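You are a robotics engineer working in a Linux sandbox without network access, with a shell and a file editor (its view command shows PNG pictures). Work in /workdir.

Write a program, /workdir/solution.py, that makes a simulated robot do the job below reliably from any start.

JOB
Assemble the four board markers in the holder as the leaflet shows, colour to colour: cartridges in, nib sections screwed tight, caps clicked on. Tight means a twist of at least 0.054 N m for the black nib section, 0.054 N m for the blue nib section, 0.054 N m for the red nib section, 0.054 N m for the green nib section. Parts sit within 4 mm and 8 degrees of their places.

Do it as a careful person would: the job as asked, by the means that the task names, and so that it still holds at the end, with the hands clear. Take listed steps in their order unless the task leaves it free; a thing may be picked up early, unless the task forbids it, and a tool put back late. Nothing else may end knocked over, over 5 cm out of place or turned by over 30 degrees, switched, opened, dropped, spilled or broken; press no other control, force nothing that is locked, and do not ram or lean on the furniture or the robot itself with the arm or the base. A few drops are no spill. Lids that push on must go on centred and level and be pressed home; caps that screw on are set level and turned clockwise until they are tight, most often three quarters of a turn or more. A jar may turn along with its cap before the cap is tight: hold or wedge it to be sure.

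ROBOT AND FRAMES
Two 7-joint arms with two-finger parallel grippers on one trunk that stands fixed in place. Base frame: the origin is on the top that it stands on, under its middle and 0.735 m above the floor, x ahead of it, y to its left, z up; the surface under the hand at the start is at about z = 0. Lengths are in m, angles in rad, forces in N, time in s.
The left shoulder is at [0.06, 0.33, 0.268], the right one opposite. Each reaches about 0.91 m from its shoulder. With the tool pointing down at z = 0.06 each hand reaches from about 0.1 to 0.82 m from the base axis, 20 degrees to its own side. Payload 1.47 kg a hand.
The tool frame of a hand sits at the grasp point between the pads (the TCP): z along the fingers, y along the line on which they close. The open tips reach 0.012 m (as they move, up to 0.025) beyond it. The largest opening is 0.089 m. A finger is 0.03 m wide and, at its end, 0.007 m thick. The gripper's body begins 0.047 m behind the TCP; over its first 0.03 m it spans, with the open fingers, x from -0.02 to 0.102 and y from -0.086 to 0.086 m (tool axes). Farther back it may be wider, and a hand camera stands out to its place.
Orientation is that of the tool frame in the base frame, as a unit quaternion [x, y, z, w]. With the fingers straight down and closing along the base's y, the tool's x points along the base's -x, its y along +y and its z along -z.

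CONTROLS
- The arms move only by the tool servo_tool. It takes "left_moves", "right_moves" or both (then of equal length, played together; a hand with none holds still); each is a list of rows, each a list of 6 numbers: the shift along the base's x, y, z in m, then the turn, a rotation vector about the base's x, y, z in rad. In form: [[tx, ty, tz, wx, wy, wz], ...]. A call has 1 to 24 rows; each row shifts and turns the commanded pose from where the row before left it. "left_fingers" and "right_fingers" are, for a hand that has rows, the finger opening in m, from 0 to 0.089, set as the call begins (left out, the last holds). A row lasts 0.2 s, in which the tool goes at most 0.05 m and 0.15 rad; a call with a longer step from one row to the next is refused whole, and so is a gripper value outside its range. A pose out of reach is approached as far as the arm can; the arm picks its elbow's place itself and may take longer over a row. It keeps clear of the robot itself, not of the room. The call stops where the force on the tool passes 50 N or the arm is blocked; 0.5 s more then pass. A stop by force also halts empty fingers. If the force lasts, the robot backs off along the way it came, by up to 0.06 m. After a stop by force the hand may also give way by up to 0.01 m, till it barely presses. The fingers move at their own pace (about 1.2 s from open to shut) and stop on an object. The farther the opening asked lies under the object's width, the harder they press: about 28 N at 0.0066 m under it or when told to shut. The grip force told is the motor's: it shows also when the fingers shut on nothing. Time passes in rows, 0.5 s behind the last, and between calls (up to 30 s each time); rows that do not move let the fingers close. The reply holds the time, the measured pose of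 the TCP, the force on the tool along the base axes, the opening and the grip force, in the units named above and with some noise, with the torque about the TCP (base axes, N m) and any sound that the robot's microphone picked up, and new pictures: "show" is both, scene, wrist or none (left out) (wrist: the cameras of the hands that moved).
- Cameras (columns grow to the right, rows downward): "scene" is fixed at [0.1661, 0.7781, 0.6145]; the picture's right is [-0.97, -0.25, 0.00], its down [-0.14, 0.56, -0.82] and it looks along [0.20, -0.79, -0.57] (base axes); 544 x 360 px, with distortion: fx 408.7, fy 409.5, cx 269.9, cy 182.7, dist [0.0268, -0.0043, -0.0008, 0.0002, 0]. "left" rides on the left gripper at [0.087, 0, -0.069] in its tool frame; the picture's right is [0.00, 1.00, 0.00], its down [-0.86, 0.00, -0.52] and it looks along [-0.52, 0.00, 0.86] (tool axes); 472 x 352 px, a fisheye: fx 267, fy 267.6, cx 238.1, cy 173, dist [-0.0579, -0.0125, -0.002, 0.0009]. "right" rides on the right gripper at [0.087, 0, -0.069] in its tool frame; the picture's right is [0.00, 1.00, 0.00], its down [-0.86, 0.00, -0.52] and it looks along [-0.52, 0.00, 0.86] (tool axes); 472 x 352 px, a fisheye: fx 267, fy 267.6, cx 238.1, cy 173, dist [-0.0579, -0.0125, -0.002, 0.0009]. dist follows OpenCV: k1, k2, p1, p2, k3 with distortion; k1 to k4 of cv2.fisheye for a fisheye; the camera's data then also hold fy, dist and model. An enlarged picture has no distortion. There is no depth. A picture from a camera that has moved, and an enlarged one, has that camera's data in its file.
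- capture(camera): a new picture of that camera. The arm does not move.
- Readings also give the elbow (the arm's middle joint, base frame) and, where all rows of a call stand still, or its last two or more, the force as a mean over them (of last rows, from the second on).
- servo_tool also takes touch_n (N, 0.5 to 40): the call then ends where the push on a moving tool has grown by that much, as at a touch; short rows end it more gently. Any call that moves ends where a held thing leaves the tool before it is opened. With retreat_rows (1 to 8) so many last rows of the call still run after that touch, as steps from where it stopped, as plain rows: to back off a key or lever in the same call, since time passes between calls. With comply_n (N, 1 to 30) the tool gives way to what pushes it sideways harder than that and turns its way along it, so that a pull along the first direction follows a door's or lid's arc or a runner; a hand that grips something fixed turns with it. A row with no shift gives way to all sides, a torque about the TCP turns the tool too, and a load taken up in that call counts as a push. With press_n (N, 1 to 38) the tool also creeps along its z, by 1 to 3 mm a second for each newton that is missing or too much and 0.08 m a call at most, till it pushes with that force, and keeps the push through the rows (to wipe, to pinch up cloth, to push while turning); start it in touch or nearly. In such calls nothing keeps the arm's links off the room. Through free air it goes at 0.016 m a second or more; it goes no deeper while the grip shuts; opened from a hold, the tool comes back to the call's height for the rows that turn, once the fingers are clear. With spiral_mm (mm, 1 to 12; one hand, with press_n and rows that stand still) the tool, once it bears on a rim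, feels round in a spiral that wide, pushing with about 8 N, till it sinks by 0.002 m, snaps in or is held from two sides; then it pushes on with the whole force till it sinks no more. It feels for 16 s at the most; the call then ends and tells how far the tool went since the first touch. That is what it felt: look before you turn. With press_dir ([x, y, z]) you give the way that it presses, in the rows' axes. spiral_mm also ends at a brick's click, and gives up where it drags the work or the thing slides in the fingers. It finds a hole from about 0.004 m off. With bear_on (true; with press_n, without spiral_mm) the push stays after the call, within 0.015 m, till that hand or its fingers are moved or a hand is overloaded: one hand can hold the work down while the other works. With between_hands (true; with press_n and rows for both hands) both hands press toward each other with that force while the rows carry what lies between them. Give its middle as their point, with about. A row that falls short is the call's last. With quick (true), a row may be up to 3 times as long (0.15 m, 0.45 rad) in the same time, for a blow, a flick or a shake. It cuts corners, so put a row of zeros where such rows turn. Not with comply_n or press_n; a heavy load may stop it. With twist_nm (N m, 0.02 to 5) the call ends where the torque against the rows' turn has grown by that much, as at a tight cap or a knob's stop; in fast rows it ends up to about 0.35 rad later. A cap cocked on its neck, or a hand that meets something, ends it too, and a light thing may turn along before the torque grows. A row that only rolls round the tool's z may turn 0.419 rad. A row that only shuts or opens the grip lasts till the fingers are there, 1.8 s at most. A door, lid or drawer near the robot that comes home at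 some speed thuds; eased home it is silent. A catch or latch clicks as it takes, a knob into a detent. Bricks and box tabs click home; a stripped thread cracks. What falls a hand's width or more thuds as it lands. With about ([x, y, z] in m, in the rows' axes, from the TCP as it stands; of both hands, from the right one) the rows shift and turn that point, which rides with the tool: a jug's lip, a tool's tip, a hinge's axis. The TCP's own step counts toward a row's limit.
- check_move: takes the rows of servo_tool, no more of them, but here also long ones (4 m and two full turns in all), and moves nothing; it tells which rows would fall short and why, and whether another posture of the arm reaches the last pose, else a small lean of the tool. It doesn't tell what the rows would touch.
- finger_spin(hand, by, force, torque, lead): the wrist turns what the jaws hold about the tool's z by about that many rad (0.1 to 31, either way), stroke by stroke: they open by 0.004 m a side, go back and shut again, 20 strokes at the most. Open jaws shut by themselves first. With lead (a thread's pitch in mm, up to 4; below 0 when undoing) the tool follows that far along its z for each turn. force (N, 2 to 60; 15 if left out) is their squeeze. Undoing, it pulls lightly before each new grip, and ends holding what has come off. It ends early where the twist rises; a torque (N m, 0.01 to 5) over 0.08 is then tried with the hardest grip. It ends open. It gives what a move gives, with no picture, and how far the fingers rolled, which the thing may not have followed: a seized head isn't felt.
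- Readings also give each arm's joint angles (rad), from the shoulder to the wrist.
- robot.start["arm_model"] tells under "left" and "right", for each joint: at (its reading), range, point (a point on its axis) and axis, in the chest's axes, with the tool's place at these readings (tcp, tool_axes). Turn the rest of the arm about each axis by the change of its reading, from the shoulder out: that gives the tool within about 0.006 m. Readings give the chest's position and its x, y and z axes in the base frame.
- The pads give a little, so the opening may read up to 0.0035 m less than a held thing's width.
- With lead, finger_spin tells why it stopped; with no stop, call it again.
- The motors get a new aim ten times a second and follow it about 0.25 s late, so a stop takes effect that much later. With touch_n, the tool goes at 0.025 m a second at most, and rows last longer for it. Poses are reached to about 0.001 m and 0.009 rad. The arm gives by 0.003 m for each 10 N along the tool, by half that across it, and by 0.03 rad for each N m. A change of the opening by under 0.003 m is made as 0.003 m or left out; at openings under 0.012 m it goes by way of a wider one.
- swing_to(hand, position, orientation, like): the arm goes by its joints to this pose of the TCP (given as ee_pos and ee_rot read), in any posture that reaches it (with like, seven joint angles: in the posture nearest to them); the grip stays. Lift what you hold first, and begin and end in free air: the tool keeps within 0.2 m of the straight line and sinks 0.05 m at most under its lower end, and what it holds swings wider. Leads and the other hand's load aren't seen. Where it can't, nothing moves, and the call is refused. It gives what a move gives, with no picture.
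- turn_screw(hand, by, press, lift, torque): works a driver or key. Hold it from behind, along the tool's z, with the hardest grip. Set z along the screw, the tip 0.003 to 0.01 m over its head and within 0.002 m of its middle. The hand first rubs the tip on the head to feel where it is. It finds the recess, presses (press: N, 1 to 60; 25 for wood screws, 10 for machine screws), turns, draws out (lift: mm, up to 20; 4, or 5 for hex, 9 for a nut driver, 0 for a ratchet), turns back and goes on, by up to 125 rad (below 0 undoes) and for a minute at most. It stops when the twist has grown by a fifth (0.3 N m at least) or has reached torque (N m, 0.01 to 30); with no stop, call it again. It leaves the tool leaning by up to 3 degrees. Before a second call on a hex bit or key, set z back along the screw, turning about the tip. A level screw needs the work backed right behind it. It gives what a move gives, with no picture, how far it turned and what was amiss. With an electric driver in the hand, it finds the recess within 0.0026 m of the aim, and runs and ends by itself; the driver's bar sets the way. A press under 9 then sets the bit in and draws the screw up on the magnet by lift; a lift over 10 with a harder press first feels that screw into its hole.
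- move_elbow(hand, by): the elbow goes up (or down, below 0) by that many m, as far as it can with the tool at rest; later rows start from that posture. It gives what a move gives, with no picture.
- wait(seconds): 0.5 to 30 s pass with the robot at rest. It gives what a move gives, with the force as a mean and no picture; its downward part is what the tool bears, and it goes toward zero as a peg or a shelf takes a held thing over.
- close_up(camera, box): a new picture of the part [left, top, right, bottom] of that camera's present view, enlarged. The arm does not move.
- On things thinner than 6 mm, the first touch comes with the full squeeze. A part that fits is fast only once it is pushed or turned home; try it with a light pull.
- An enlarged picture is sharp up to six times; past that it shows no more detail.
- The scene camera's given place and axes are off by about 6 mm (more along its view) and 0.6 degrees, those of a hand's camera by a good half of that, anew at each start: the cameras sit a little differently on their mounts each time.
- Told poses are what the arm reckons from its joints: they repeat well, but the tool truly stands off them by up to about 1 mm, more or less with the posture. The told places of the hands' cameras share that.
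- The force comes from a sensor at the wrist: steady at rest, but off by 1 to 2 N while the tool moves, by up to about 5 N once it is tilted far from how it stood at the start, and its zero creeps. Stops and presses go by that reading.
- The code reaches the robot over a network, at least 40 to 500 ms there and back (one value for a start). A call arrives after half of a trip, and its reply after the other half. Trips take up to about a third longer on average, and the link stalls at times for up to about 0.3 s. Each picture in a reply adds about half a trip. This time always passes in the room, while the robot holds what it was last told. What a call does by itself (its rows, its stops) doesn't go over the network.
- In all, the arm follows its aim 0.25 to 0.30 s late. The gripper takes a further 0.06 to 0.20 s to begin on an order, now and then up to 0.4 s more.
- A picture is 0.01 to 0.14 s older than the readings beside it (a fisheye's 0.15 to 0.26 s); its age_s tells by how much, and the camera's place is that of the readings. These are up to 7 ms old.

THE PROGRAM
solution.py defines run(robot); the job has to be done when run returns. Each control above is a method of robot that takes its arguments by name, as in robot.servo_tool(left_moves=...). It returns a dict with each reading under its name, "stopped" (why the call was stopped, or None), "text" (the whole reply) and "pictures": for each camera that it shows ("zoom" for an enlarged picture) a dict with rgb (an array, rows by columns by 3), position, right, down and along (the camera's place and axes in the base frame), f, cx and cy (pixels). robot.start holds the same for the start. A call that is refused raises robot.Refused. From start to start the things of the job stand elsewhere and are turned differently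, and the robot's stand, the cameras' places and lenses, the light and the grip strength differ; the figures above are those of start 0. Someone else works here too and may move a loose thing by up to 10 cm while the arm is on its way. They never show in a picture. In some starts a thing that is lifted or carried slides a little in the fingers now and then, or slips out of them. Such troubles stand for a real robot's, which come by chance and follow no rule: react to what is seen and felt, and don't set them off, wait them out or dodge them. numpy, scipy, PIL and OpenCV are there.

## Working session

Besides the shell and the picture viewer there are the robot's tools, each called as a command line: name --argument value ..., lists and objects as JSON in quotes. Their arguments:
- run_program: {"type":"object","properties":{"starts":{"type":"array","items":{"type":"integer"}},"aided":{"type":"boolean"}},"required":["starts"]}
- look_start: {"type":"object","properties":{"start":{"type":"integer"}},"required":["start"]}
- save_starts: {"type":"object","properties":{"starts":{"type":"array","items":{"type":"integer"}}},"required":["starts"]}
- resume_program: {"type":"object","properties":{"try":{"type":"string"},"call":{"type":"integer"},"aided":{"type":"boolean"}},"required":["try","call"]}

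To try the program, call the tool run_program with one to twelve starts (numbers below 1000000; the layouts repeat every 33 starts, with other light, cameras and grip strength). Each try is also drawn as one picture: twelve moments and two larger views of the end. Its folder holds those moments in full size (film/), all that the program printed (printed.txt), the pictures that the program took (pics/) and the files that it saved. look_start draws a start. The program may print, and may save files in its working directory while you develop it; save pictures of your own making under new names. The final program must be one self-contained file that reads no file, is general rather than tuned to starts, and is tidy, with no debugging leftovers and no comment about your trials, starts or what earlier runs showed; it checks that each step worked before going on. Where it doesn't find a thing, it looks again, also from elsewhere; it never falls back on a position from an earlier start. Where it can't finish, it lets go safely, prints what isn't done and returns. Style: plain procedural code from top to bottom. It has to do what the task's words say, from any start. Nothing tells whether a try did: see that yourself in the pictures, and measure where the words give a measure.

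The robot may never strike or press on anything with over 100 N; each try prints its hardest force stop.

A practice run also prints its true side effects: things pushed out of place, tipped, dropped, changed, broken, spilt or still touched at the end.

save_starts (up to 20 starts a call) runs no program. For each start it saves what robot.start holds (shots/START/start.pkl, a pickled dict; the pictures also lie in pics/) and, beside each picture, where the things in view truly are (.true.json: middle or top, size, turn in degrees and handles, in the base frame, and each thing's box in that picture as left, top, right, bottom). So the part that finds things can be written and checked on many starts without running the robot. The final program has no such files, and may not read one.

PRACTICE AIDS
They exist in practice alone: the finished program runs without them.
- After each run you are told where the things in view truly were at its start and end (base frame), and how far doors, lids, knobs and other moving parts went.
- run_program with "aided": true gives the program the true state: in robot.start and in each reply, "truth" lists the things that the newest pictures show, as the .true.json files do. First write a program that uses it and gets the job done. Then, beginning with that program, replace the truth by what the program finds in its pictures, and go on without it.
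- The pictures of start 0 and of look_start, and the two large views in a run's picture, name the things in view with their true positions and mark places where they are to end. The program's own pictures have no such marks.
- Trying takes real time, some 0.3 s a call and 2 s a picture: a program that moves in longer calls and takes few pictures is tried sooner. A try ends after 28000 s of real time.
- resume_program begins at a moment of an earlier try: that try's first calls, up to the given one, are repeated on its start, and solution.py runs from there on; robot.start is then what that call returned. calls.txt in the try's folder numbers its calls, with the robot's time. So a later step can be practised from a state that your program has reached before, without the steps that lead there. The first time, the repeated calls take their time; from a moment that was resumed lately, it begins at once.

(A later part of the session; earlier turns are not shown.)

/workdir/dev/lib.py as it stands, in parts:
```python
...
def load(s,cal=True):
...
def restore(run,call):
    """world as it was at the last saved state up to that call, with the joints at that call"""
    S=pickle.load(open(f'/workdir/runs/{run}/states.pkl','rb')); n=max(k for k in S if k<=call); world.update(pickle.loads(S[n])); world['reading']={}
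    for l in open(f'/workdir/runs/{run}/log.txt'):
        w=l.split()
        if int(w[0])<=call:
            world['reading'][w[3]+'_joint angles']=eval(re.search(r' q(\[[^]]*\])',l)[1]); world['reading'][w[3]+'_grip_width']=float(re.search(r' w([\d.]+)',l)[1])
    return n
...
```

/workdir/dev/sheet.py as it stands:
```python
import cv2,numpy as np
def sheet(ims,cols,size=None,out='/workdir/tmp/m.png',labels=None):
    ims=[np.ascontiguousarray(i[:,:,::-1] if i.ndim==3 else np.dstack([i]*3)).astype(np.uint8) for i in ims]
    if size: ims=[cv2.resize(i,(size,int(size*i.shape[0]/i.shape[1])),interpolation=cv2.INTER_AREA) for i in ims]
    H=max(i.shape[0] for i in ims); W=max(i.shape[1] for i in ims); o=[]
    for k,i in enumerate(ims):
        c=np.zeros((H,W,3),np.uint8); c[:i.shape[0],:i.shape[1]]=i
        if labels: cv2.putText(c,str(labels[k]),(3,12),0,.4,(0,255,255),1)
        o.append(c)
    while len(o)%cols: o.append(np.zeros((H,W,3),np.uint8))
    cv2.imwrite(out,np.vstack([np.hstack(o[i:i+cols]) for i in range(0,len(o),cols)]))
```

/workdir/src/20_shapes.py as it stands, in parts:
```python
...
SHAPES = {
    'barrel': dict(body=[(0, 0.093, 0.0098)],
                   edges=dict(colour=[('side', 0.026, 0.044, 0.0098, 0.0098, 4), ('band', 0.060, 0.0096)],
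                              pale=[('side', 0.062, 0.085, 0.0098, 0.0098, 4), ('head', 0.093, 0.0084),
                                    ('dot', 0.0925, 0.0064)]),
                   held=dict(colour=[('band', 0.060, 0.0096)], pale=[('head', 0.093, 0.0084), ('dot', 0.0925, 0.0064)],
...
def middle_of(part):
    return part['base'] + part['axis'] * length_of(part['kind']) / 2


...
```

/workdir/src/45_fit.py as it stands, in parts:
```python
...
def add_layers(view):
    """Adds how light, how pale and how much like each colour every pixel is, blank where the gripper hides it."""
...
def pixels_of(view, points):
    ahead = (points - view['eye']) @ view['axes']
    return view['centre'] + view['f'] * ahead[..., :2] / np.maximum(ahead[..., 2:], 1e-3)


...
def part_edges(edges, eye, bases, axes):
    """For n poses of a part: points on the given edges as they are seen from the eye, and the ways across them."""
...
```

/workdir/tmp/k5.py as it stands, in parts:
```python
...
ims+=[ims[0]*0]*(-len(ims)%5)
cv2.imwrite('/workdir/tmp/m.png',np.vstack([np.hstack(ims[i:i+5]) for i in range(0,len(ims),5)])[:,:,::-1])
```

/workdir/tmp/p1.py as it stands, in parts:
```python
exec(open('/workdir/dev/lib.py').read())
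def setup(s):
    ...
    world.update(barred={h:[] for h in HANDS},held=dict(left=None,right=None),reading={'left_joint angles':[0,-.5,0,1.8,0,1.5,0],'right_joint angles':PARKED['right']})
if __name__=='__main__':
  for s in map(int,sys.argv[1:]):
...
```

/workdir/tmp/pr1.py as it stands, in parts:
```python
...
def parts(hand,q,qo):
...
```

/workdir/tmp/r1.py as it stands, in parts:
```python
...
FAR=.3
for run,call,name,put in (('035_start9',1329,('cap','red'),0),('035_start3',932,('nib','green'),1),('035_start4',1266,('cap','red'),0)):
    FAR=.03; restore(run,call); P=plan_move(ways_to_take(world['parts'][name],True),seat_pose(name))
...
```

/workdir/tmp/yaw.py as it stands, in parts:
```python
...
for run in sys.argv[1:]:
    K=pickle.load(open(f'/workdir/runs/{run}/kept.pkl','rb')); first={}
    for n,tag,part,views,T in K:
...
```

```bash
cd /workdir
cat > tmp/h1.py <<'E'
exec(open('/workdir/dev/lib.py').read())
def hand_cases(runs):
    for r in runs:
        K=pickle.load(open(r+'/kept.pkl','rb')); S=pickle.load(open(r+'/states.pkl','rb')); lens=pickle.loads(S[min(S)])['lens']
        for n,tag,fit,views,truth in K:
            if tag=='hand': yield r,n,fit,views,truth,lens
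def prep(views,lens):
    vs=[add_layers(dict(v)) for v in views]; L=lens[vs[0]['hand']]
    return [dict(v,eye=L['eye'],axes=L['axes']) for v in vs]
def tile(v,parts,label,size=220,half=.036):
    p=parts[0]; m=middle_of(p); u=pixels_of(v,m); k=size/2/(half*v['f']/((m-v['eye'])@v['axes'])[2])
    M=np.array([[k,0,size/2-k*u[0]],[0,k,size/2-k*u[1]]]); im=cv2.warpAffine(v['rgb'],M,(size,size),flags=cv2.INTER_AREA); im=((im/255.)**.7*255).astype('uint8')
    for part,col in zip(parts,((255,255,0),(0,255,255))):
        sh=SHAPES[part['kind']]; P,W=part_edges(sum(sh.get('held' if 'width' in part else 'edges',sh['edges']).values(),[]),v['eye'],part['base'][None],part['axis'][None])
        for a in pixels_of(v,P[0])@M[:,:2].T+M[:,2]: cv2.circle(im,tuple(np.clip(a,-99,999).round().astype(int).tolist()),1,col,-1)
    cv2.putText(im,label,(2,12),0,.4,(255,0,255),1); return im
def grid(ims,c):
    ims=ims+[ims[0]*0]*(-len(ims)%c); cv2.imwrite('/workdir/tmp/m.png',np.vstack([np.hstack(ims[i:i+c]) for i in range(0,len(ims),c)])[:,:,::-1])
if __name__=='__main__':
    want=[('038_start6',629),('038_start6',765),('038_start26',1199),('038_start26',1276),('035_start1',1359),('035_start1',957),('035_start0',1321),('035_start19',1327),('035_start4',1229),('035_start3',754),('038_start10',883),('038_start2',1013)]
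    ims=[]
    for run,call in want:
        for r,n,fit,views,truth,lens in hand_cases(['runs/'+run]):
            if n==call: ims+=[tile(v,[fit],f'{run[4:]} {n}') for v in prep(views,lens)]
    grid(ims,6)
E
python3 tmp/h1.py
```

```text
(no output)
```

View /workdir/tmp/m.png

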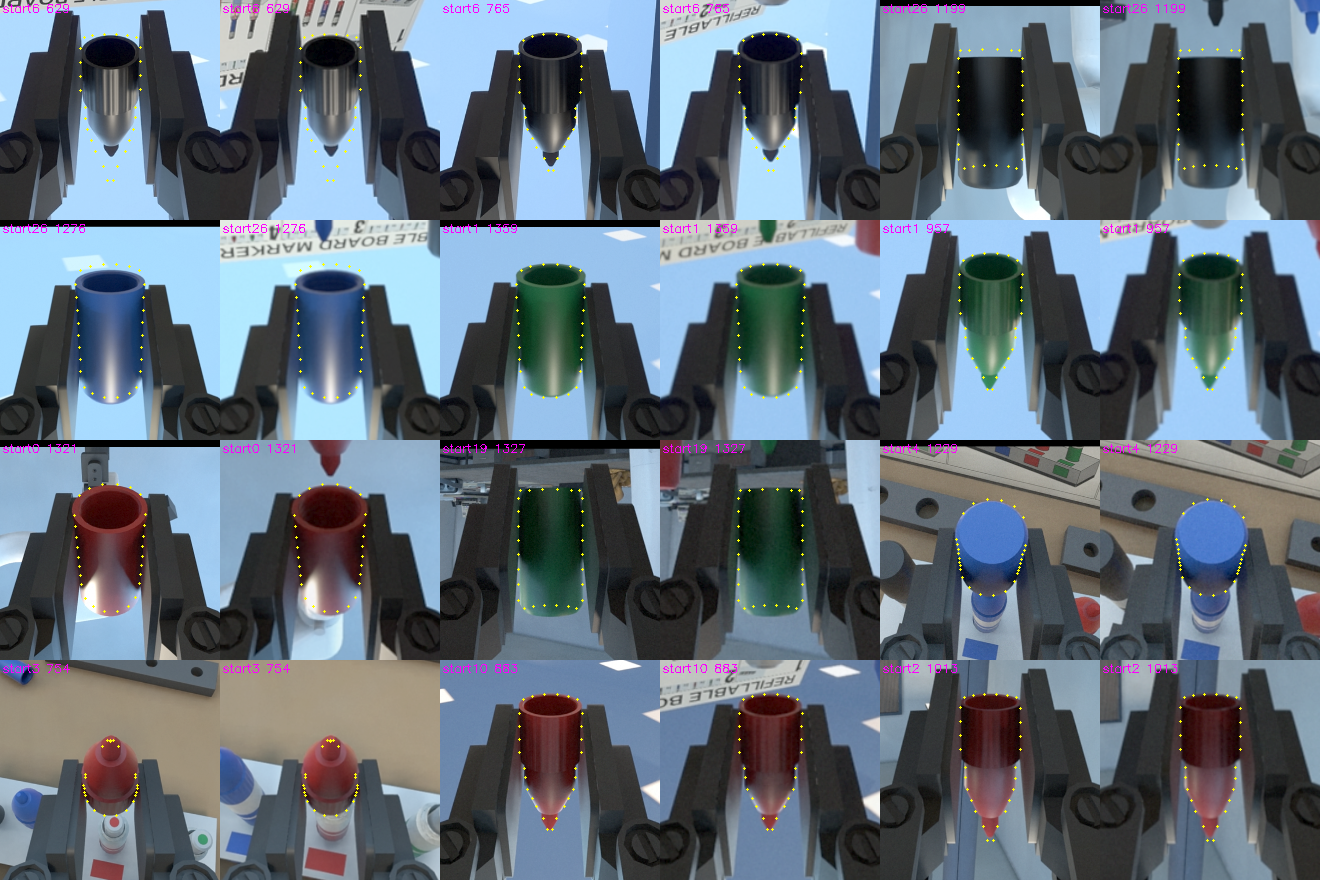

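```bash
cd /workdir && wc -l src/*.py && cat src/00_head.py src/10_kin.py src/20_shapes.py
```

```text
   20 src/00_head.py
  126 src/10_kin.py
  233 src/20_shapes.py
  137 src/30_motion.py
   72 src/40_look.py
  216 src/45_fit.py
  140 src/50_find.py
  124 src/55_search.py
  210 src/60_plan.py
  237 src/70_handle.py
  158 src/80_top.py
   53 src/90_job.py
 1726 total
"""Assembles four refillable board markers in their holder.

One arm works at a time while the other is parked. Everything is found with the hand cameras, which are first
calibrated on their own fingers. Lengths are in m, angles in rad, forces in N, all in the base frame.
"""
import itertools

import cv2
import numpy as np
from scipy import ndimage
from scipy.spatial.transform import Rotation

HANDS = ('left', 'right')
OTHER = {'left': 'right', 'right': 'left'}
COLOURS = ('black', 'blue', 'red', 'green')
KINDS = ('barrel', 'cartridge', 'nib', 'cap')
UP = np.array([0.0, 0.0, 1.0])

# What is known of the robot and the scene; run() fills it.
world = {}
# ---------------------------------------------------------------- geometry and arm kinematics
SHOULDER = {'left': np.array([0.06, 0.33, 0.268]), 'right': np.array([0.06, -0.33, 0.268])}
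SIGN = {'left': np.array([-1, 1, -1, 1, -1, 1, -1.0]), 'right': np.ones(7)}
Q_LO = np.array([-3.0, -1.9, -3.0, 0.5, -3.0, -1.3, -2.9])
Q_HI = np.array([3.0, 1.9, 3.0, 3.1, 3.0, 3.0, 2.9])
PARKED = {'left': np.array([-0.9, -0.7, 0, 2.0, 0, 1.84, 0]), 'right': np.array([0, -0.7, 0, 2.0, 0, 1.84, 0])}
UPPER = np.array([0.0525, 0, 0.293])
FORE = np.array([-0.0775, 0, 0.3425])
WRIST = np.array([-0.076, 0, 0.247])
TOOL0 = np.diag([-1.0, -1.0, 1.0])


def unit(v):
    v = np.asarray(v, float)
    return v / np.maximum(np.linalg.norm(v, axis=-1, keepdims=True), 1e-12)


def heading(azimuth):
    return np.array([np.cos(azimuth), np.sin(azimuth), 0.0])


def frame(z, x):
    """Axes (as columns) with the given z, and x as near as it can be to the given one."""
    z = unit(z)
    y = np.cross(z, x)
    y = unit(y if np.linalg.norm(y) > 1e-6 else np.cross(z, np.roll(x, 1)))
    return np.column_stack([np.cross(y, z), y, z])


def turn_about(axis, a):
    """Rotation matrices by the angles a about the axis 0, 1 or 2."""
    a = np.asarray(a, float)
    i, j = (axis + 1) % 3, (axis + 2) % 3
    m = np.zeros(a.shape + (3, 3))
    m[..., axis, axis] = 1
    m[..., i, i] = m[..., j, j] = np.cos(a)
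    m[..., j, i] = np.sin(a)
    m[..., i, j] = -np.sin(a)
    return m


def turn_between(a, b):
    """The shortest rotation that takes the direction a to b."""
    axis = np.cross(a, b)
    return Rotation.from_rotvec(unit(axis) * np.arctan2(np.linalg.norm(axis), np.dot(a, b))).as_matrix()


def angle_between(a, b):
    return np.arccos(np.clip((unit(a) * unit(b)).sum(-1), -1, 1))


def forward(hand, q):
    """Elbow, wrist, tool pose and joint axes for the postures q (n by 7)."""
    q = np.atleast_2d(q) * SIGN[hand]
    links = [turn_about(2, q[:, 0])]
    for i in range(1, 7):
        links.append(links[-1] @ turn_about(2 - i % 2, q[:, i]))
    elbow = SHOULDER[hand] + links[2] @ UPPER
    wrist = elbow + links[3] @ FORE
    return dict(elbow=elbow, forearm=elbow + links[3] @ (FORE * [1, 0, 0.25]), wrist=wrist,
                p=wrist + links[5] @ WRIST, R=links[6] @ TOOL0,
                axes=np.stack([m[:, :, 2 - i % 2] * SIGN[hand][i] for i, m in enumerate(links)], 1))


def inverse(hand, p, R):
    """Postures within the joints' ranges that reach the pose, for a range of angles of the last joint."""
    q7 = np.linspace(-2.8, 2.8, 81)
    r6 = R @ TOOL0 @ turn_about(2, -q7)
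    w = p - r6 @ WRIST - SHOULDER[hand]
    la, lb = np.linalg.norm(UPPER), np.linalg.norm(FORE)
    c = ((w * w).sum(1) - la * la - lb * lb) / (2 * la * lb)
    q4 = np.arccos(np.clip(c, -1, 1)) + np.arctan2(UPPER[0], UPPER[2]) - np.arctan2(FORE[0], FORE[2])
    r4 = turn_about(1, q4)
    v = unit(UPPER + r4 @ FORE)
    side = np.cross([0, 1.0, 0], v)
    n, y6 = unit(w), r6[:, :, 1]
    ny = (n * y6).sum(1)
    e1 = y6 - n * ny[:, None]
    k = -(r4[:, :, 2] * v).sum(1) * ny / ((r4[:, :, 2] * side).sum(1) * np.linalg.norm(e1, axis=1) + 1e-12)
    ok = (np.abs(c) < 1) & (np.abs(k) < 1)
    q7, r6, q4, r4, v, side, n, e1, k = (a[ok] for a in (q7, r6, q4, r4, v, side, n, unit(e1), k))
    found = []
    for s in (1, -1):
        e = k[:, None] * e1 + s * np.sqrt(1 - k * k)[:, None] * np.cross(n, e1)
        r3 = np.stack([n, e, np.cross(n, e)], 2) @ np.stack([v, side, np.cross(v, side)], 1)
        m = np.swapaxes(r3 @ r4, 1, 2) @ r6
        q5 = np.arctan2(-m[:, 0, 1], m[:, 1, 1])
        q6 = np.arctan2(-m[:, 2, 0], m[:, 2, 2])
        for t in (1, -1):
            q1 = np.arctan2(t * r3[:, 1, 2], t * r3[:, 0, 2])
            q2 = t * np.arccos(np.clip(r3[:, 2, 2], -1, 1))
            q3 = np.arctan2(t * r3[:, 2, 1], -t * r3[:, 2, 0])
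            found.append(np.stack([q1, q2, q3, q4, q5, q6, q7], 1))
    q = np.concatenate(found) * SIGN[hand]
    return q[in_range(q)]


def in_range(q):
    return ((q > Q_LO) & (q < Q_HI)).all(-1)


def slide(hand, q, shift):
    """The postures that a straight shift of the tool leads through from each of q, and whether it gets there."""
    start = forward(hand, q)
    count = int(np.linalg.norm(shift) / 0.02) + 1
    way = []
    for i in range(1, count + 1):
        goal = start['p'] + np.asarray(shift) * i / count
        for _ in range(2):
            f = forward(hand, q)
            pivots = np.stack([np.broadcast_to(SHOULDER[hand], goal.shape)] * 3
                              + [f['elbow'], f['wrist'], f['wrist'], f['p']], 1)
            jacobian = np.concatenate([np.cross(f['axes'], f['p'][:, None] - pivots), f['axes']], 2)
            error = np.c_[goal - f['p'], 0.5 * np.cross(f['R'], start['R'], axis=1).sum(2)]
            normal = np.swapaxes(jacobian, 1, 2) @ jacobian + 1e-3 * np.eye(6)
            q = q + (jacobian @ np.linalg.solve(normal, error[:, :, None]))[:, :, 0]
        way.append(q)
    arrived = np.linalg.norm(forward(hand, q)['p'] - goal, axis=1) < 0.0005
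    return np.array(way), arrived & in_range(np.array(way)).all(0)


def strain(hand, q):
    """How awkward the postures are: near a joint's limit, elbow low, or links twisted."""
    margin = np.minimum(q - Q_LO, Q_HI - q)
    return (4 * (np.maximum(0, 0.6 - margin) ** 2).sum(1) + 3 * (0.57 - forward(hand, q)['elbow'][:, 2])
            + 0.25 * np.abs(q[:, 2]) + 0.1 * np.abs(q[:, 4]))
# ---------------------------------------------------------------- shapes and clearance
# A part's pose is the middle of its lower end ('base') and the direction from there to its upper end ('axis').
# body: cylinders (from, to, radius) along the axis.
# edges, held, seated: its edges as they show when it is loose and, where that differs, held or in the holder. They go
#     by their look: it has its 'colour' inside them, it is 'pale' there, or there is just some 'contrast'. An edge is
#     ('side', from, to, radius there, radius there, number of probes) or (what, place, radius) of its 'foot', its
#     'head', the 'band' where its colour ends or the 'dot' in its head.
# rest, dip: the height of its base and the slope of its axis when it lies.
# spot: the place on the axis where its colour is looked for. grip: the stretch of the axis that the pads hold.
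# seat: the height of its base over the holder's foot when it is let go. entry: how far above that it first meets
#     what it goes into or onto. home: how far below that it ends.
SHAPES = {
    'barrel': dict(body=[(0, 0.093, 0.0098)],
                   edges=dict(colour=[('side', 0.026, 0.044, 0.0098, 0.0098, 4), ('band', 0.060, 0.0096)],
                              pale=[('side', 0.062, 0.085, 0.0098, 0.0098, 4), ('head', 0.093, 0.0084),
                                    ('dot', 0.0925, 0.0064)]),
                   held=dict(colour=[('band', 0.060, 0.0096)], pale=[('head', 0.093, 0.0084), ('dot', 0.0925, 0.0064)],
                             contrast=[('side', 0.002, 0.044, 0.0098, 0.0098, 6)] + [('foot', 0, 0.0098)] * 2),
                   seated=dict(colour=[('side', 0.026, 0.044, 0.0098, 0.0098, 4), ('band', 0.060, 0.0096)],
                               pale=[('dot', 0.0925, 0.0064)],
                               contrast=[('side', 0.062, 0.085, 0.0098, 0.0098, 3), ('head', 0.093, 0.0084)]),
                   rest=0.0098, dip=0, spot=0.036, grip=(0.052, 0.085), seat=0.006, entry=0.026, home=0),
    'cartridge': dict(body=[(0, 0.103, 0.0058)],
                      edges=dict(colour=[('side', 0.025, 0.08, 0.0058, 0.0058, 6), ('band', 0.081, 0.0058)],
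                                 pale=[('side', 0.084, 0.103, 0.0058, 0.0058, 2), ('head', 0.103, 0.0058),
                                       ('dot', 0.103, 0.0027)]),
                      held=dict(colour=[('band', 0.081, 0.0058)],
                                contrast=[('side', 0.002, 0.075, 0.0058, 0.0058, 6), ('head', 0.103, 0.0058)]
                                + [('foot', 0, 0.0058)] * 2),
                      seated=dict(pale=[('dot', 0.103, 0.0027)]),
                      rest=0.0058, dip=0, spot=0.062, grip=(0.069, 0.103), seat=0.035, entry=0.064, home=0.025),
    'nib': dict(body=[(0, 0.0182, 0.0098), (0.0182, 0.031, 0.0083), (0.031, 0.046, 0.005)],
                edges=dict(colour=[('side', 0, 0.0182, 0.0098, 0.0098, 4), ('side', 0.02, 0.027, 0.0083, 0.0083, 2),
                                   ('side', 0.027, 0.038, 0.0083, 0.0042, 3), ('side', 0.039, 0.044, 0.0025, 0.002, 1),
                                   ('foot', 0, 0.0098), ('head', 0.046, 0.001)]),
                rest=0.0122, dip=0.14, spot=0.014, grip=(0.001, 0.018), seat=0.097, entry=0.016, home=0.006),
    'cap': dict(body=[(0, 0.038, 0.0108)],
                edges=dict(colour=[('side', 0, 0.036, 0.0108, 0.0101, 8), ('foot', 0, 0.0108), ('head', 0.0375, 0.0096)]),
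                rest=0.0108, dip=0.02, spot=0.019, grip=(0.002, 0.036), seat=0.111, entry=0.026, home=0.002),
}
HOLDER_HALF = np.array([0.105, 0.032, 0.016])
HOLE_PLACES = (-0.075, -0.025, 0.025, 0.075)
TAG_PLACE = -0.022
BOARD_HALF = np.array([0.17, 0.26, 0.004])
BOARD_TOP = 0.008
RACK_PLACE = 0.12
RACK_SLOTS = np.array([-0.2, -0.15, -0.1, -0.05, 0.05, 0.1, 0.15, 0.2])
RACK_HALF = np.array([0.018, 0.097, 0.008])
LEAFLET_LEAN = 0.53
FULLY_OPEN = 0.089
FAR = 0.03
TALLEST = 0.16
NIB_SHOULDER = 0.0182
THREAD_PITCH = 0.002
CAMERA_PLACE = np.array([0.0866, 0, -0.0696])
CAMERA_AXES = np.array([[0, -0.856, -0.517], [1, 0, 0], [0, -0.517, 0.856]])
# The edges of a finger that its camera sees against the table, counted from the tip of its inner face.
FINGER_EDGES = np.array([[[15, 2, -1.4], [15, 7.3, -1.4]], [[15, 7.3, -1.4], [15, 7.3, -17.4]],
                         [[15, 7.8, -19], [15, 10.3, -19]], [[15, 10.8, -20.4], [15, 10.8, -31.4]],
                         [[-12, 0, -1.6], [12, 0, -1.6]], [[-14.3, 0, -31.4], [-14.3, 0, -4.4]]]) / 1000


def length_of(kind):
    return SHAPES[kind]['body'][-1][1]


def radius_of(kind):
    return SHAPES[kind]['body'][0][2]


def is_long(kind):
    return length_of(kind) > 0.05


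def middle_of(part):
    return part['base'] + part['axis'] * length_of(part['kind']) / 2


def fingertip(opening):
    """How far the finger tips reach beyond the TCP."""
    return np.interp(opening, [0.02, 0.03, 0.04, 0.06, 0.089], [0.0255, 0.0251, 0.0243, 0.0212, 0.012])


def gripper_balls(opening):
    """The gripper and the last link as rows of (x, y, z, radius) in the tool frame."""
    tip, inner = fingertip(opening), opening / 2
    knuckle = min(inner + 0.032, 0.068)
    side = [(x, inner + y, tip, 0) for x in np.linspace(-0.015, 0.015, 7) for y in (0, 0.0065)]
    side += [(x, inner + 0.0033, tip - 0.005, 0.0035) for x in np.linspace(-0.012, 0.012, 5)]
    side += [(x, inner + 0.007, tip - z, 0.0075) for x in (-0.009, 0, 0.009) for z in (0.015, 0.025, 0.035)]
    side += [(0, inner + 0.014, tip - 0.05, 0.017), (0, knuckle, tip - 0.067, 0.02), (0, knuckle - 0.012, -0.065, 0.023),
             (0, 0.028, -0.066, 0.026), (0, 0.022, -0.095, 0.035)]
    middle = [(0, 0, -0.066, 0.026), (0, 0, -0.13, 0.054), (0, 0, -0.18, 0.056), (0, 0, -0.24, 0.06),
              (-0.038, 0, -0.086, 0.027), (-0.038, 0, -0.103, 0.027),
              (0.087, 0, -0.077, 0.03), (0.06, 0, -0.1, 0.022)]
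    side = np.array(side)
    return np.vstack([side, side * [1, -1, 1, 1], middle])


def part_balls(part):
    """A part as rows of (x, y, z, radius), in the frame that its pose is given in."""
    return np.array([[*(part['base'] + part['axis'] * s), r] for a, b, r in SHAPES[part['kind']]['body']
                     for s in np.linspace(a + min(r, b - a) / 2, b - min(r, b - a) / 2, int((b - a) / 0.01) + 1)])


def in_base_frame(load, p, R):
    """A held part's pose for a pose of the tool."""
    return dict(load, base=p + R @ load['base'], axis=R @ load['axis'])


def box(middle, axes, half):
    return np.array(middle, float), axes, np.array(half, float), 0.0, False


def rod(a, b, radius, round_ends):
    a, b = np.array(a, float), np.array(b, float)
    core = 0.0 if round_ends else radius
    half = np.array([core, core, np.linalg.norm(b - a) / 2])
    return (a + b) / 2, frame(b - a, [1, 0, 0]), half, radius - core, not round_ends


def part_solids(part):
    return [rod(part['base'] + part['axis'] * a, part['base'] + part['axis'] * b, r, False)
            for a, b, r in SHAPES[part['kind']]['body']]


def holder_solid():
    holder = world['holder']
    return box(holder['top'] - UP * HOLDER_HALF[2], holder['axes'], HOLDER_HALF)


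def room_solids():
    """Table, window and wall and, placed by the racks, the board, the leaflets behind it and the work beside it."""
    solids = [box(middle, np.eye(3), [2, 2, 2]) for middle in ([0, 0, -2], [2.68, 0, 0], [0, -2.47, 0])]
    if 'board' not in world:
        return solids + [box([0.85, 0, 0], np.eye(3), [0.4, 2, 0.27])]
    middle, axes = world['board']
    lean = turn_about(1, LEAFLET_LEAN)
    for place, turn, half in (([0, 0, 0.004], np.eye(3), BOARD_HALF),
                              ([RACK_PLACE, 0.125, 0.016], np.eye(3), RACK_HALF),
                              ([RACK_PLACE, -0.125, 0.016], np.eye(3), RACK_HALF),
                              ([0.14, -0.62, 0] + lean @ [0.1, 0, 0.11], lean, [0.1, 0.29, 0.2]),
                              ([0, -0.582, 0.004], np.eye(3), [0.17, 0.3, 0.004]),
                              ([0.05, -0.608, 0], np.eye(3), [0.14, 0.3, 0.045]),
                              ([0.05, -0.66, 0], np.eye(3), [0.24, 0.3, 0.08]),
                              ([-0.14, -0.59, 0], np.eye(3), [0.05, 0.3, 0.08])):
        solids.append(box(middle + axes @ place, axes @ turn, half))
    foot, axes = world['leaflet']
    return solids + [box(foot + axes @ lean @ [0.098, 0, 0.11], axes @ lean, [0.1, 0.213, 0.2])]


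def robot_solids(hand, other_posture=None):
    """The robot's stand and the arm that is not this hand's, which is parked unless told otherwise."""
    other = OTHER[hand]
    f = forward(other, PARKED[other] if other_posture is None else other_posture)
    f = {name: value[0] for name, value in f.items()}
    z = f['R'][:, 2]
    solids = [rod(SHOULDER[h] * [1, 1, 0] + UP * low, SHOULDER[h] * [1, 1, 0] + UP * high, radius, False)
              for h in HANDS for low, high, radius in ((0, 0.17, 0.064), (0.17, 0.33, 0.07))]
    return solids + [rod([0, 0, 0], [0, 0, 0.09], 0.05, False), box([-0.015, 0, 0.105], np.eye(3), [0.08, 0.05, 0.02]),
                     rod([-0.02, 0, 0.12], [-0.16, 0, 0.62], 0.04, True), rod([-0.14, 0, 0.65], [-0.12, 0, 0.8], 0.09, True),
                     rod(SHOULDER[other], f['elbow'], 0.1, True), rod(f['elbow'], f['wrist'], 0.11, True),
                     rod(f['p'] - 0.04 * z, f['p'] - 0.22 * z, 0.12, True)]


def thing_solids(without=None):
    """The holder and the parts, as far as their places are known."""
    solids = [holder_solid()] if 'holder' in world else []
    return solids + [solid for name, part in world['parts'].items() if name != without for solid in part_solids(part)]


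def air_solids(hand):
    """What a travelling arm keeps clear of: it stays above all loose things, wherever they may be by now."""
    return room_solids() + robot_solids(hand) + [box([0.5, 0, 0], np.eye(3), [0.6, 2, TALLEST])]


def gap_to(solids, centres, radii):
    """The least distance, up to FAR, from each set of balls (the last but one axis of centres) to the solids."""
    flat = centres.reshape(-1, 3)
    r = np.broadcast_to(radii, centres.shape[:-1]).ravel()
    gap = np.full(len(flat), FAR)
    low, high = flat.T - r - FAR, flat.T + r + FAR
    lowest, highest = low.min(1), high.max(1)
    for middle, axes, half, rounding, is_cylinder in solids:
        extent = np.abs(axes) @ half + rounding
        if (lowest > middle + extent).any() or (highest < middle - extent).any():
            continue
        near = np.flatnonzero(((low < (middle + extent)[:, None]) & (high > (middle - extent)[:, None])).all(0))
        if len(near):
            d = (flat[near] - middle) @ axes
            if is_cylinder:
                d[:, 0], d[:, 1] = np.hypot(d[:, 0], d[:, 1]), 0
            d = np.abs(d) - half
            distance = np.linalg.norm(np.maximum(d, 0), axis=1) + np.minimum(d.max(1), 0)
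            gap[near] = np.minimum(gap[near], distance - rounding - r[near])
    return gap.reshape(centres.shape[:-1]).min(-1)


def placed(balls, p, R):
    """The centres of balls that ride with the tool, for one or many of its poses."""
    return balls[:, :3] @ np.swapaxes(R, -1, -2) + p[..., None, :]


def arm_gap(hand, q, balls, solids):
    """The clearance of the arm and of what rides with its tool, from the solids and from the arm itself."""
    f = forward(hand, q)
    tool = placed(balls, f['p'], f['R'])
    along = np.linspace(0, 1, 5)[:, None]
    arm = np.concatenate([f['elbow'][:, None], f['forearm'][:, None] * (1 - along) + f['wrist'][:, None] * along], 1)
    gap = np.minimum(gap_to(solids, tool, balls[:, 3]), gap_to(solids, arm, [0.085, 0.08, 0.065, 0.065, 0.07, 0.08]))
    upper = SHOULDER[hand] * (1 - along) + f['elbow'][:, None] * along
    big = balls[:, 3] > 0.015
    front = big & (balls[:, 2] > -0.12)
    for own, radius, which in ((upper, 0.07, big), (arm[:, 1:5], 0.055, front)):
        apart = np.linalg.norm(tool[:, which, None] - own[:, None], axis=3) - balls[which, 3, None] - radius
        gap = np.minimum(gap, apart.min((1, 2)))
    return gap


def crowding(hand, q, balls):
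    """A cost for postures that come near the robot itself, which keeps wide margins of its own."""
    wider = [(*solid[:3], solid[3] + 0.03, solid[4]) for solid in robot_solids(hand)]
    return 30 * np.maximum(0, 0.02 - arm_gap(hand, q, balls, wider))


def barred(hand, q):
    """Which of the postures are much like one that the arm has failed to get to or to come down from."""
    def landmarks(postures):
        f = forward(hand, postures)
        return np.stack([f['elbow'], f['wrist'], f['p'], f['p'] + f['R'] @ CAMERA_PLACE], 1)

    apart = np.linalg.norm(landmarks(q)[:, None] - landmarks(np.reshape(world['barred'][hand], (-1, 7))), axis=3)
    return (apart.max(2) < 0.06).any(1)
```

```bash
cd /workdir && cat src/30_motion.py src/40_look.py
```

```text
# ---------------------------------------------------------------- moving
def command(name, **arguments):
    world['reading'] = getattr(world['robot'], name)(**arguments)
    world['heard'] += ''.join(line for line in world['reading']['text'].splitlines() if 'heard' in line)
    return world['reading']


def reading(hand, name):
    return np.array(world['reading'][hand + '_' + name], float)


def tool_pose(hand):
    return reading(hand, 'ee_pos'), Rotation.from_quat(reading(hand, 'ee_rot')).as_matrix()


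def servo(hand, shift=(0, 0, 0), turn=(0, 0, 0), step=0.02, turn_step=0.1, rows=1, opening=None, **options):
    """Moves the tool straight in even rows, and tells why it was stopped, if it was."""
    count = int(max(rows, np.ceil(np.linalg.norm(shift) / step), np.ceil(np.linalg.norm(turn) / turn_step)))
    row = (np.r_[shift, turn] / count).tolist()
    if opening is not None:
        options[hand + '_fingers'] = float(opening)
    for done in range(0, count, 24):
        stopped = command('servo_tool', **{hand + '_moves': [row] * min(24, count - done)}, **options)['stopped']
        if stopped:
            return stopped
    return None


def servo_to(hand, p, R, **options):
    here, axes = tool_pose(hand)
    return servo(hand, p - here, Rotation.from_matrix(R @ axes.T).as_rotvec(), **options)


def settle_at(hand, p, R):
    """Brings the tool to a pose nearby, and tells whether it got there."""
    for _ in range(3):
        servo_to(hand, p, R)
        if np.linalg.norm(tool_pose(hand)[0] - p) < 0.0007:
            break
    here, axes = tool_pose(hand)
    return np.linalg.norm(here - p) < 0.003 and np.abs(axes - R).max() < 0.04


def set_fingers(hand, opening):
    servo(hand, opening=opening)


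def tool_balls(hand):
    """The gripper as it is now, with what it holds."""
    balls, load = gripper_balls(reading(hand, 'grip_width')), world['held'][hand]
    return np.vstack([balls, part_balls(load)]) if load else balls


def upward(R):
    """The steepest way up between the pads, per unit of height."""
    along_pads = UP - R[..., 1] * R[..., 2:, 1]
    return along_pads / along_pads[..., 2:]


def way_up(balls, p, R):
    """The shift that takes the balls above all loose things."""
    return upward(R) * max(TALLEST + 0.015 - (placed(balls, p, R)[:, 2] - balls[:, 3]).min(), 0.001)


def rise_clear(hand):
    """Lifts the tool straight up, above all loose things."""
    return not servo(hand, way_up(tool_balls(hand), *tool_pose(hand)))


def way_is_free(hand, corners, balls, solids, margin):
    """Whether the straight joint moves between the corners keep the margin, or what their two ends have of it."""
    at_ends = arm_gap(hand, corners[[0, -1]], balls, solids) - 0.003
    for step in (0.25, 0.03):
        q = np.vstack([np.linspace(a, b, int(np.abs(b - a).max() / step) + 2) for a, b in zip(corners, corners[1:])])
        away = np.linalg.norm(q[:, None] - corners[[0, -1]], axis=2)
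        needed = np.minimum(margin, (at_ends + 0.03 * away).min(1))
        if not (in_range(corners[1:]).all() and (arm_gap(hand, q, balls, solids) >= needed).all()):
            return False
    return True


def free_ways(hand, start, goal, balls, solids):
    """Yields free ways as lists of corner postures, the shorter ones first."""
    if way_is_free(hand, np.array([start, goal]), balls, solids, 0.015):
        yield [start, goal]
    for spread in (0.15, 0.3, 0.5, 0.8, 1.1):
        share = np.sort(world['chance'].uniform(0, 1, (120, 2, 1)), 1)
        aside = world['chance'].normal(0, spread, (120, 1, 7)) + world['chance'].normal(0, spread / 3, (120, 2, 7))
        ways = np.concatenate([np.tile(start, (120, 1, 1)), start + share * (goal - start) + aside,
                               np.tile(goal, (120, 1, 1))], 1)
        tools = forward(hand, ways.reshape(-1, 7))['p'].reshape(120, 4, 3)
        length = (np.linalg.norm(np.diff(ways, axis=1), axis=2) + 4 * np.linalg.norm(np.diff(tools, axis=1), axis=2)).sum(1)
        for way in ways[np.argsort(length)]:
            if way_is_free(hand, way, balls, solids, 0.015):
                yield list(way)


def swing_along(hand, way):
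    """Follows a way in swings that are short enough to keep to it, and that tip a load only a little each."""
    for a, b in zip(way, way[1:]):
        up = forward(hand, np.linspace(a, b, 9))['R'][:, 2]
        tipping = angle_between(up[:-1], up[1:]).max() * 8 if world['held'][hand] else 0
        for q in np.linspace(a, b, int(max(np.abs(b - a).max() / 1.2, tipping / 0.5)) + 2)[1:]:
            f = forward(hand, q)
            stopped = command('swing_to', hand=hand, position=f['p'][0].tolist(), like=q.tolist(),
                              orientation=Rotation.from_matrix(f['R'][0]).as_quat().tolist())['stopped']
            if stopped:
                return False
    return True


def travel(hand, goal, solids=()):
    """Takes the arm through free air to a posture, and tells whether it got there. One that it can't get to is barred."""
    balls, solids = tool_balls(hand), air_solids(hand) + list(solids)
    for attempt in range(3):
        ways = free_ways(hand, reading(hand, 'joint angles'), goal, balls, solids)
        way = next(itertools.islice(ways, attempt, None), None)
        if way is None:
            break
        try:
            return swing_along(hand, way)
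        except world['robot'].Refused:
            continue
    world['barred'][hand].append(goal)
    return False


def park(hand):
    """Takes an arm out of the way, minding the other one where it really is."""
    if np.abs(reading(hand, 'joint angles') - PARKED[hand]).max() < 0.25:
        return True
    return travel(hand, PARKED[hand], robot_solids(hand, reading(OTHER[hand], 'joint angles')))


def go_to(hand, posture):
    """Takes an arm to a posture, once the other one is parked."""
    return park(OTHER[hand]) and travel(hand, posture)
# ---------------------------------------------------------------- taking pictures
def read_lens(hand):
    """The hand camera's data, with its place in the tool frame."""
    picture = world['robot'].start['pictures'][hand]
    return dict(eye=CAMERA_PLACE, axes=CAMERA_AXES, dist=picture['dist'], size=np.array(picture['rgb'].shape[1::-1]),
                f=np.array([picture['f'], picture['fy']]), centre=np.array([picture['cx'], picture['cy']]))


def close_up(hand, point, radius, masked=True):
    """An enlarged picture of the ball round a point, taken at rest, as a view: the picture with its camera's place."""
    lens = world['lens'][hand]
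    command('wait', seconds=0.6)
    p, R = tool_pose(hand)
    ray = ((point - p) @ R - lens['eye']) @ lens['axes']
    off = angle_between(ray, [0, 0, 1])
    pixel = lens['centre'] + lens['f'] * unit(ray[:2]) * off * (1 + lens['dist'] @ off ** np.array([2, 4, 6, 8]))
    half = np.clip(lens['f'][0] * np.arctan2(radius, np.linalg.norm(ray)), 38, 150)
    pixel = np.clip(pixel, half, lens['size'] - half)
    reply = world['robot'].close_up(camera=hand, box=np.r_[pixel - half, pixel + half].round().astype(int).tolist())
    picture = reply['pictures']['zoom']
    return add_layers(dict(rgb=picture['rgb'], f=picture['f'], centre=np.array([picture['cx'], picture['cy']]),
                           eye=p + R @ lens['eye'], axes=R @ lens['axes'], hand=hand, p=p, R=R, masked=masked,
                           opening=reading(hand, 'grip_width')))


def viewpoints(hand, point, distance, count, below_middle=-0.25):
    """Postures from which the camera sees the point, from directions as unlike as can be.

    The point lies by the given angle below the picture's middle; unless told otherwise, clear of the fingers.
    """
    lens = world['lens'][hand]
    sight = frame(CAMERA_AXES @ [0, np.sin(below_middle), np.cos(below_middle)], [1, 0, 0])
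    solids, balls = air_solids(hand), tool_balls(hand)
    stand, things = robot_solids(hand), room_solids() + thing_solids()
    near = reading(hand, 'joint angles')
    options = []
    for slant, azimuth in itertools.product((0.25, 0.5), np.arange(12) * np.pi / 6):
        back = np.cos(slant) * UP + np.sin(slant) * heading(azimuth)
        line = point + np.linspace(0.03, distance, 40)[:, None] * back
        if gap_to(stand, line, 0.0) < 0.01:
            continue
        rolls = [frame(-back, heading(roll)) @ sight.T for roll in np.arange(6) * np.pi / 3]
        q = np.vstack([inverse(hand, point + distance * back - R @ lens['eye'], R) for R in rolls])
        cost = strain(hand, q) + 0.15 * np.linalg.norm(q - near, axis=1)
        best = np.argsort(cost)[:60:4]
        if len(best):
            q, cost = q[best], cost[best]
            fine = (arm_gap(hand, q, balls, solids) > 0.015) & (cost < 2.5) & ~barred(hand, q)
            cost = cost + 2 * crowding(hand, q, balls) + 10 * (gap_to(things, line, 0.0) < 0.012)
            if fine.any():
                options.append((back, q[fine][cost[fine].argmin()], cost[fine].min()))
    if len(options) < count:
        return []
    backs, costs = np.array([o[0] for o in options]), np.array([o[2] for o in options])
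    sets = np.array(list(itertools.combinations(range(len(options)), count)))
    apart = angle_between(backs[:, None], backs)[sets[:, :, None], sets[:, None]] + 9 * np.eye(count)
    return [options[i][1] for i in sets[np.argmax(apart.min((1, 2)) - 0.1 * costs[sets].mean(1))]]


def look_round(point, distance=0.47, radius=0.18):
    """Views of the table round a point from three sides."""
    for hand in HANDS:
        postures = viewpoints(hand, point, distance, 3)
        if postures:
            views = []
            while postures:
                here = reading(hand, 'joint angles')
                postures.sort(key=lambda q: -np.abs(q - here).max())
                if go_to(hand, postures.pop()):
                    views.append(close_up(hand, point, radius))
            return views
    return []
```

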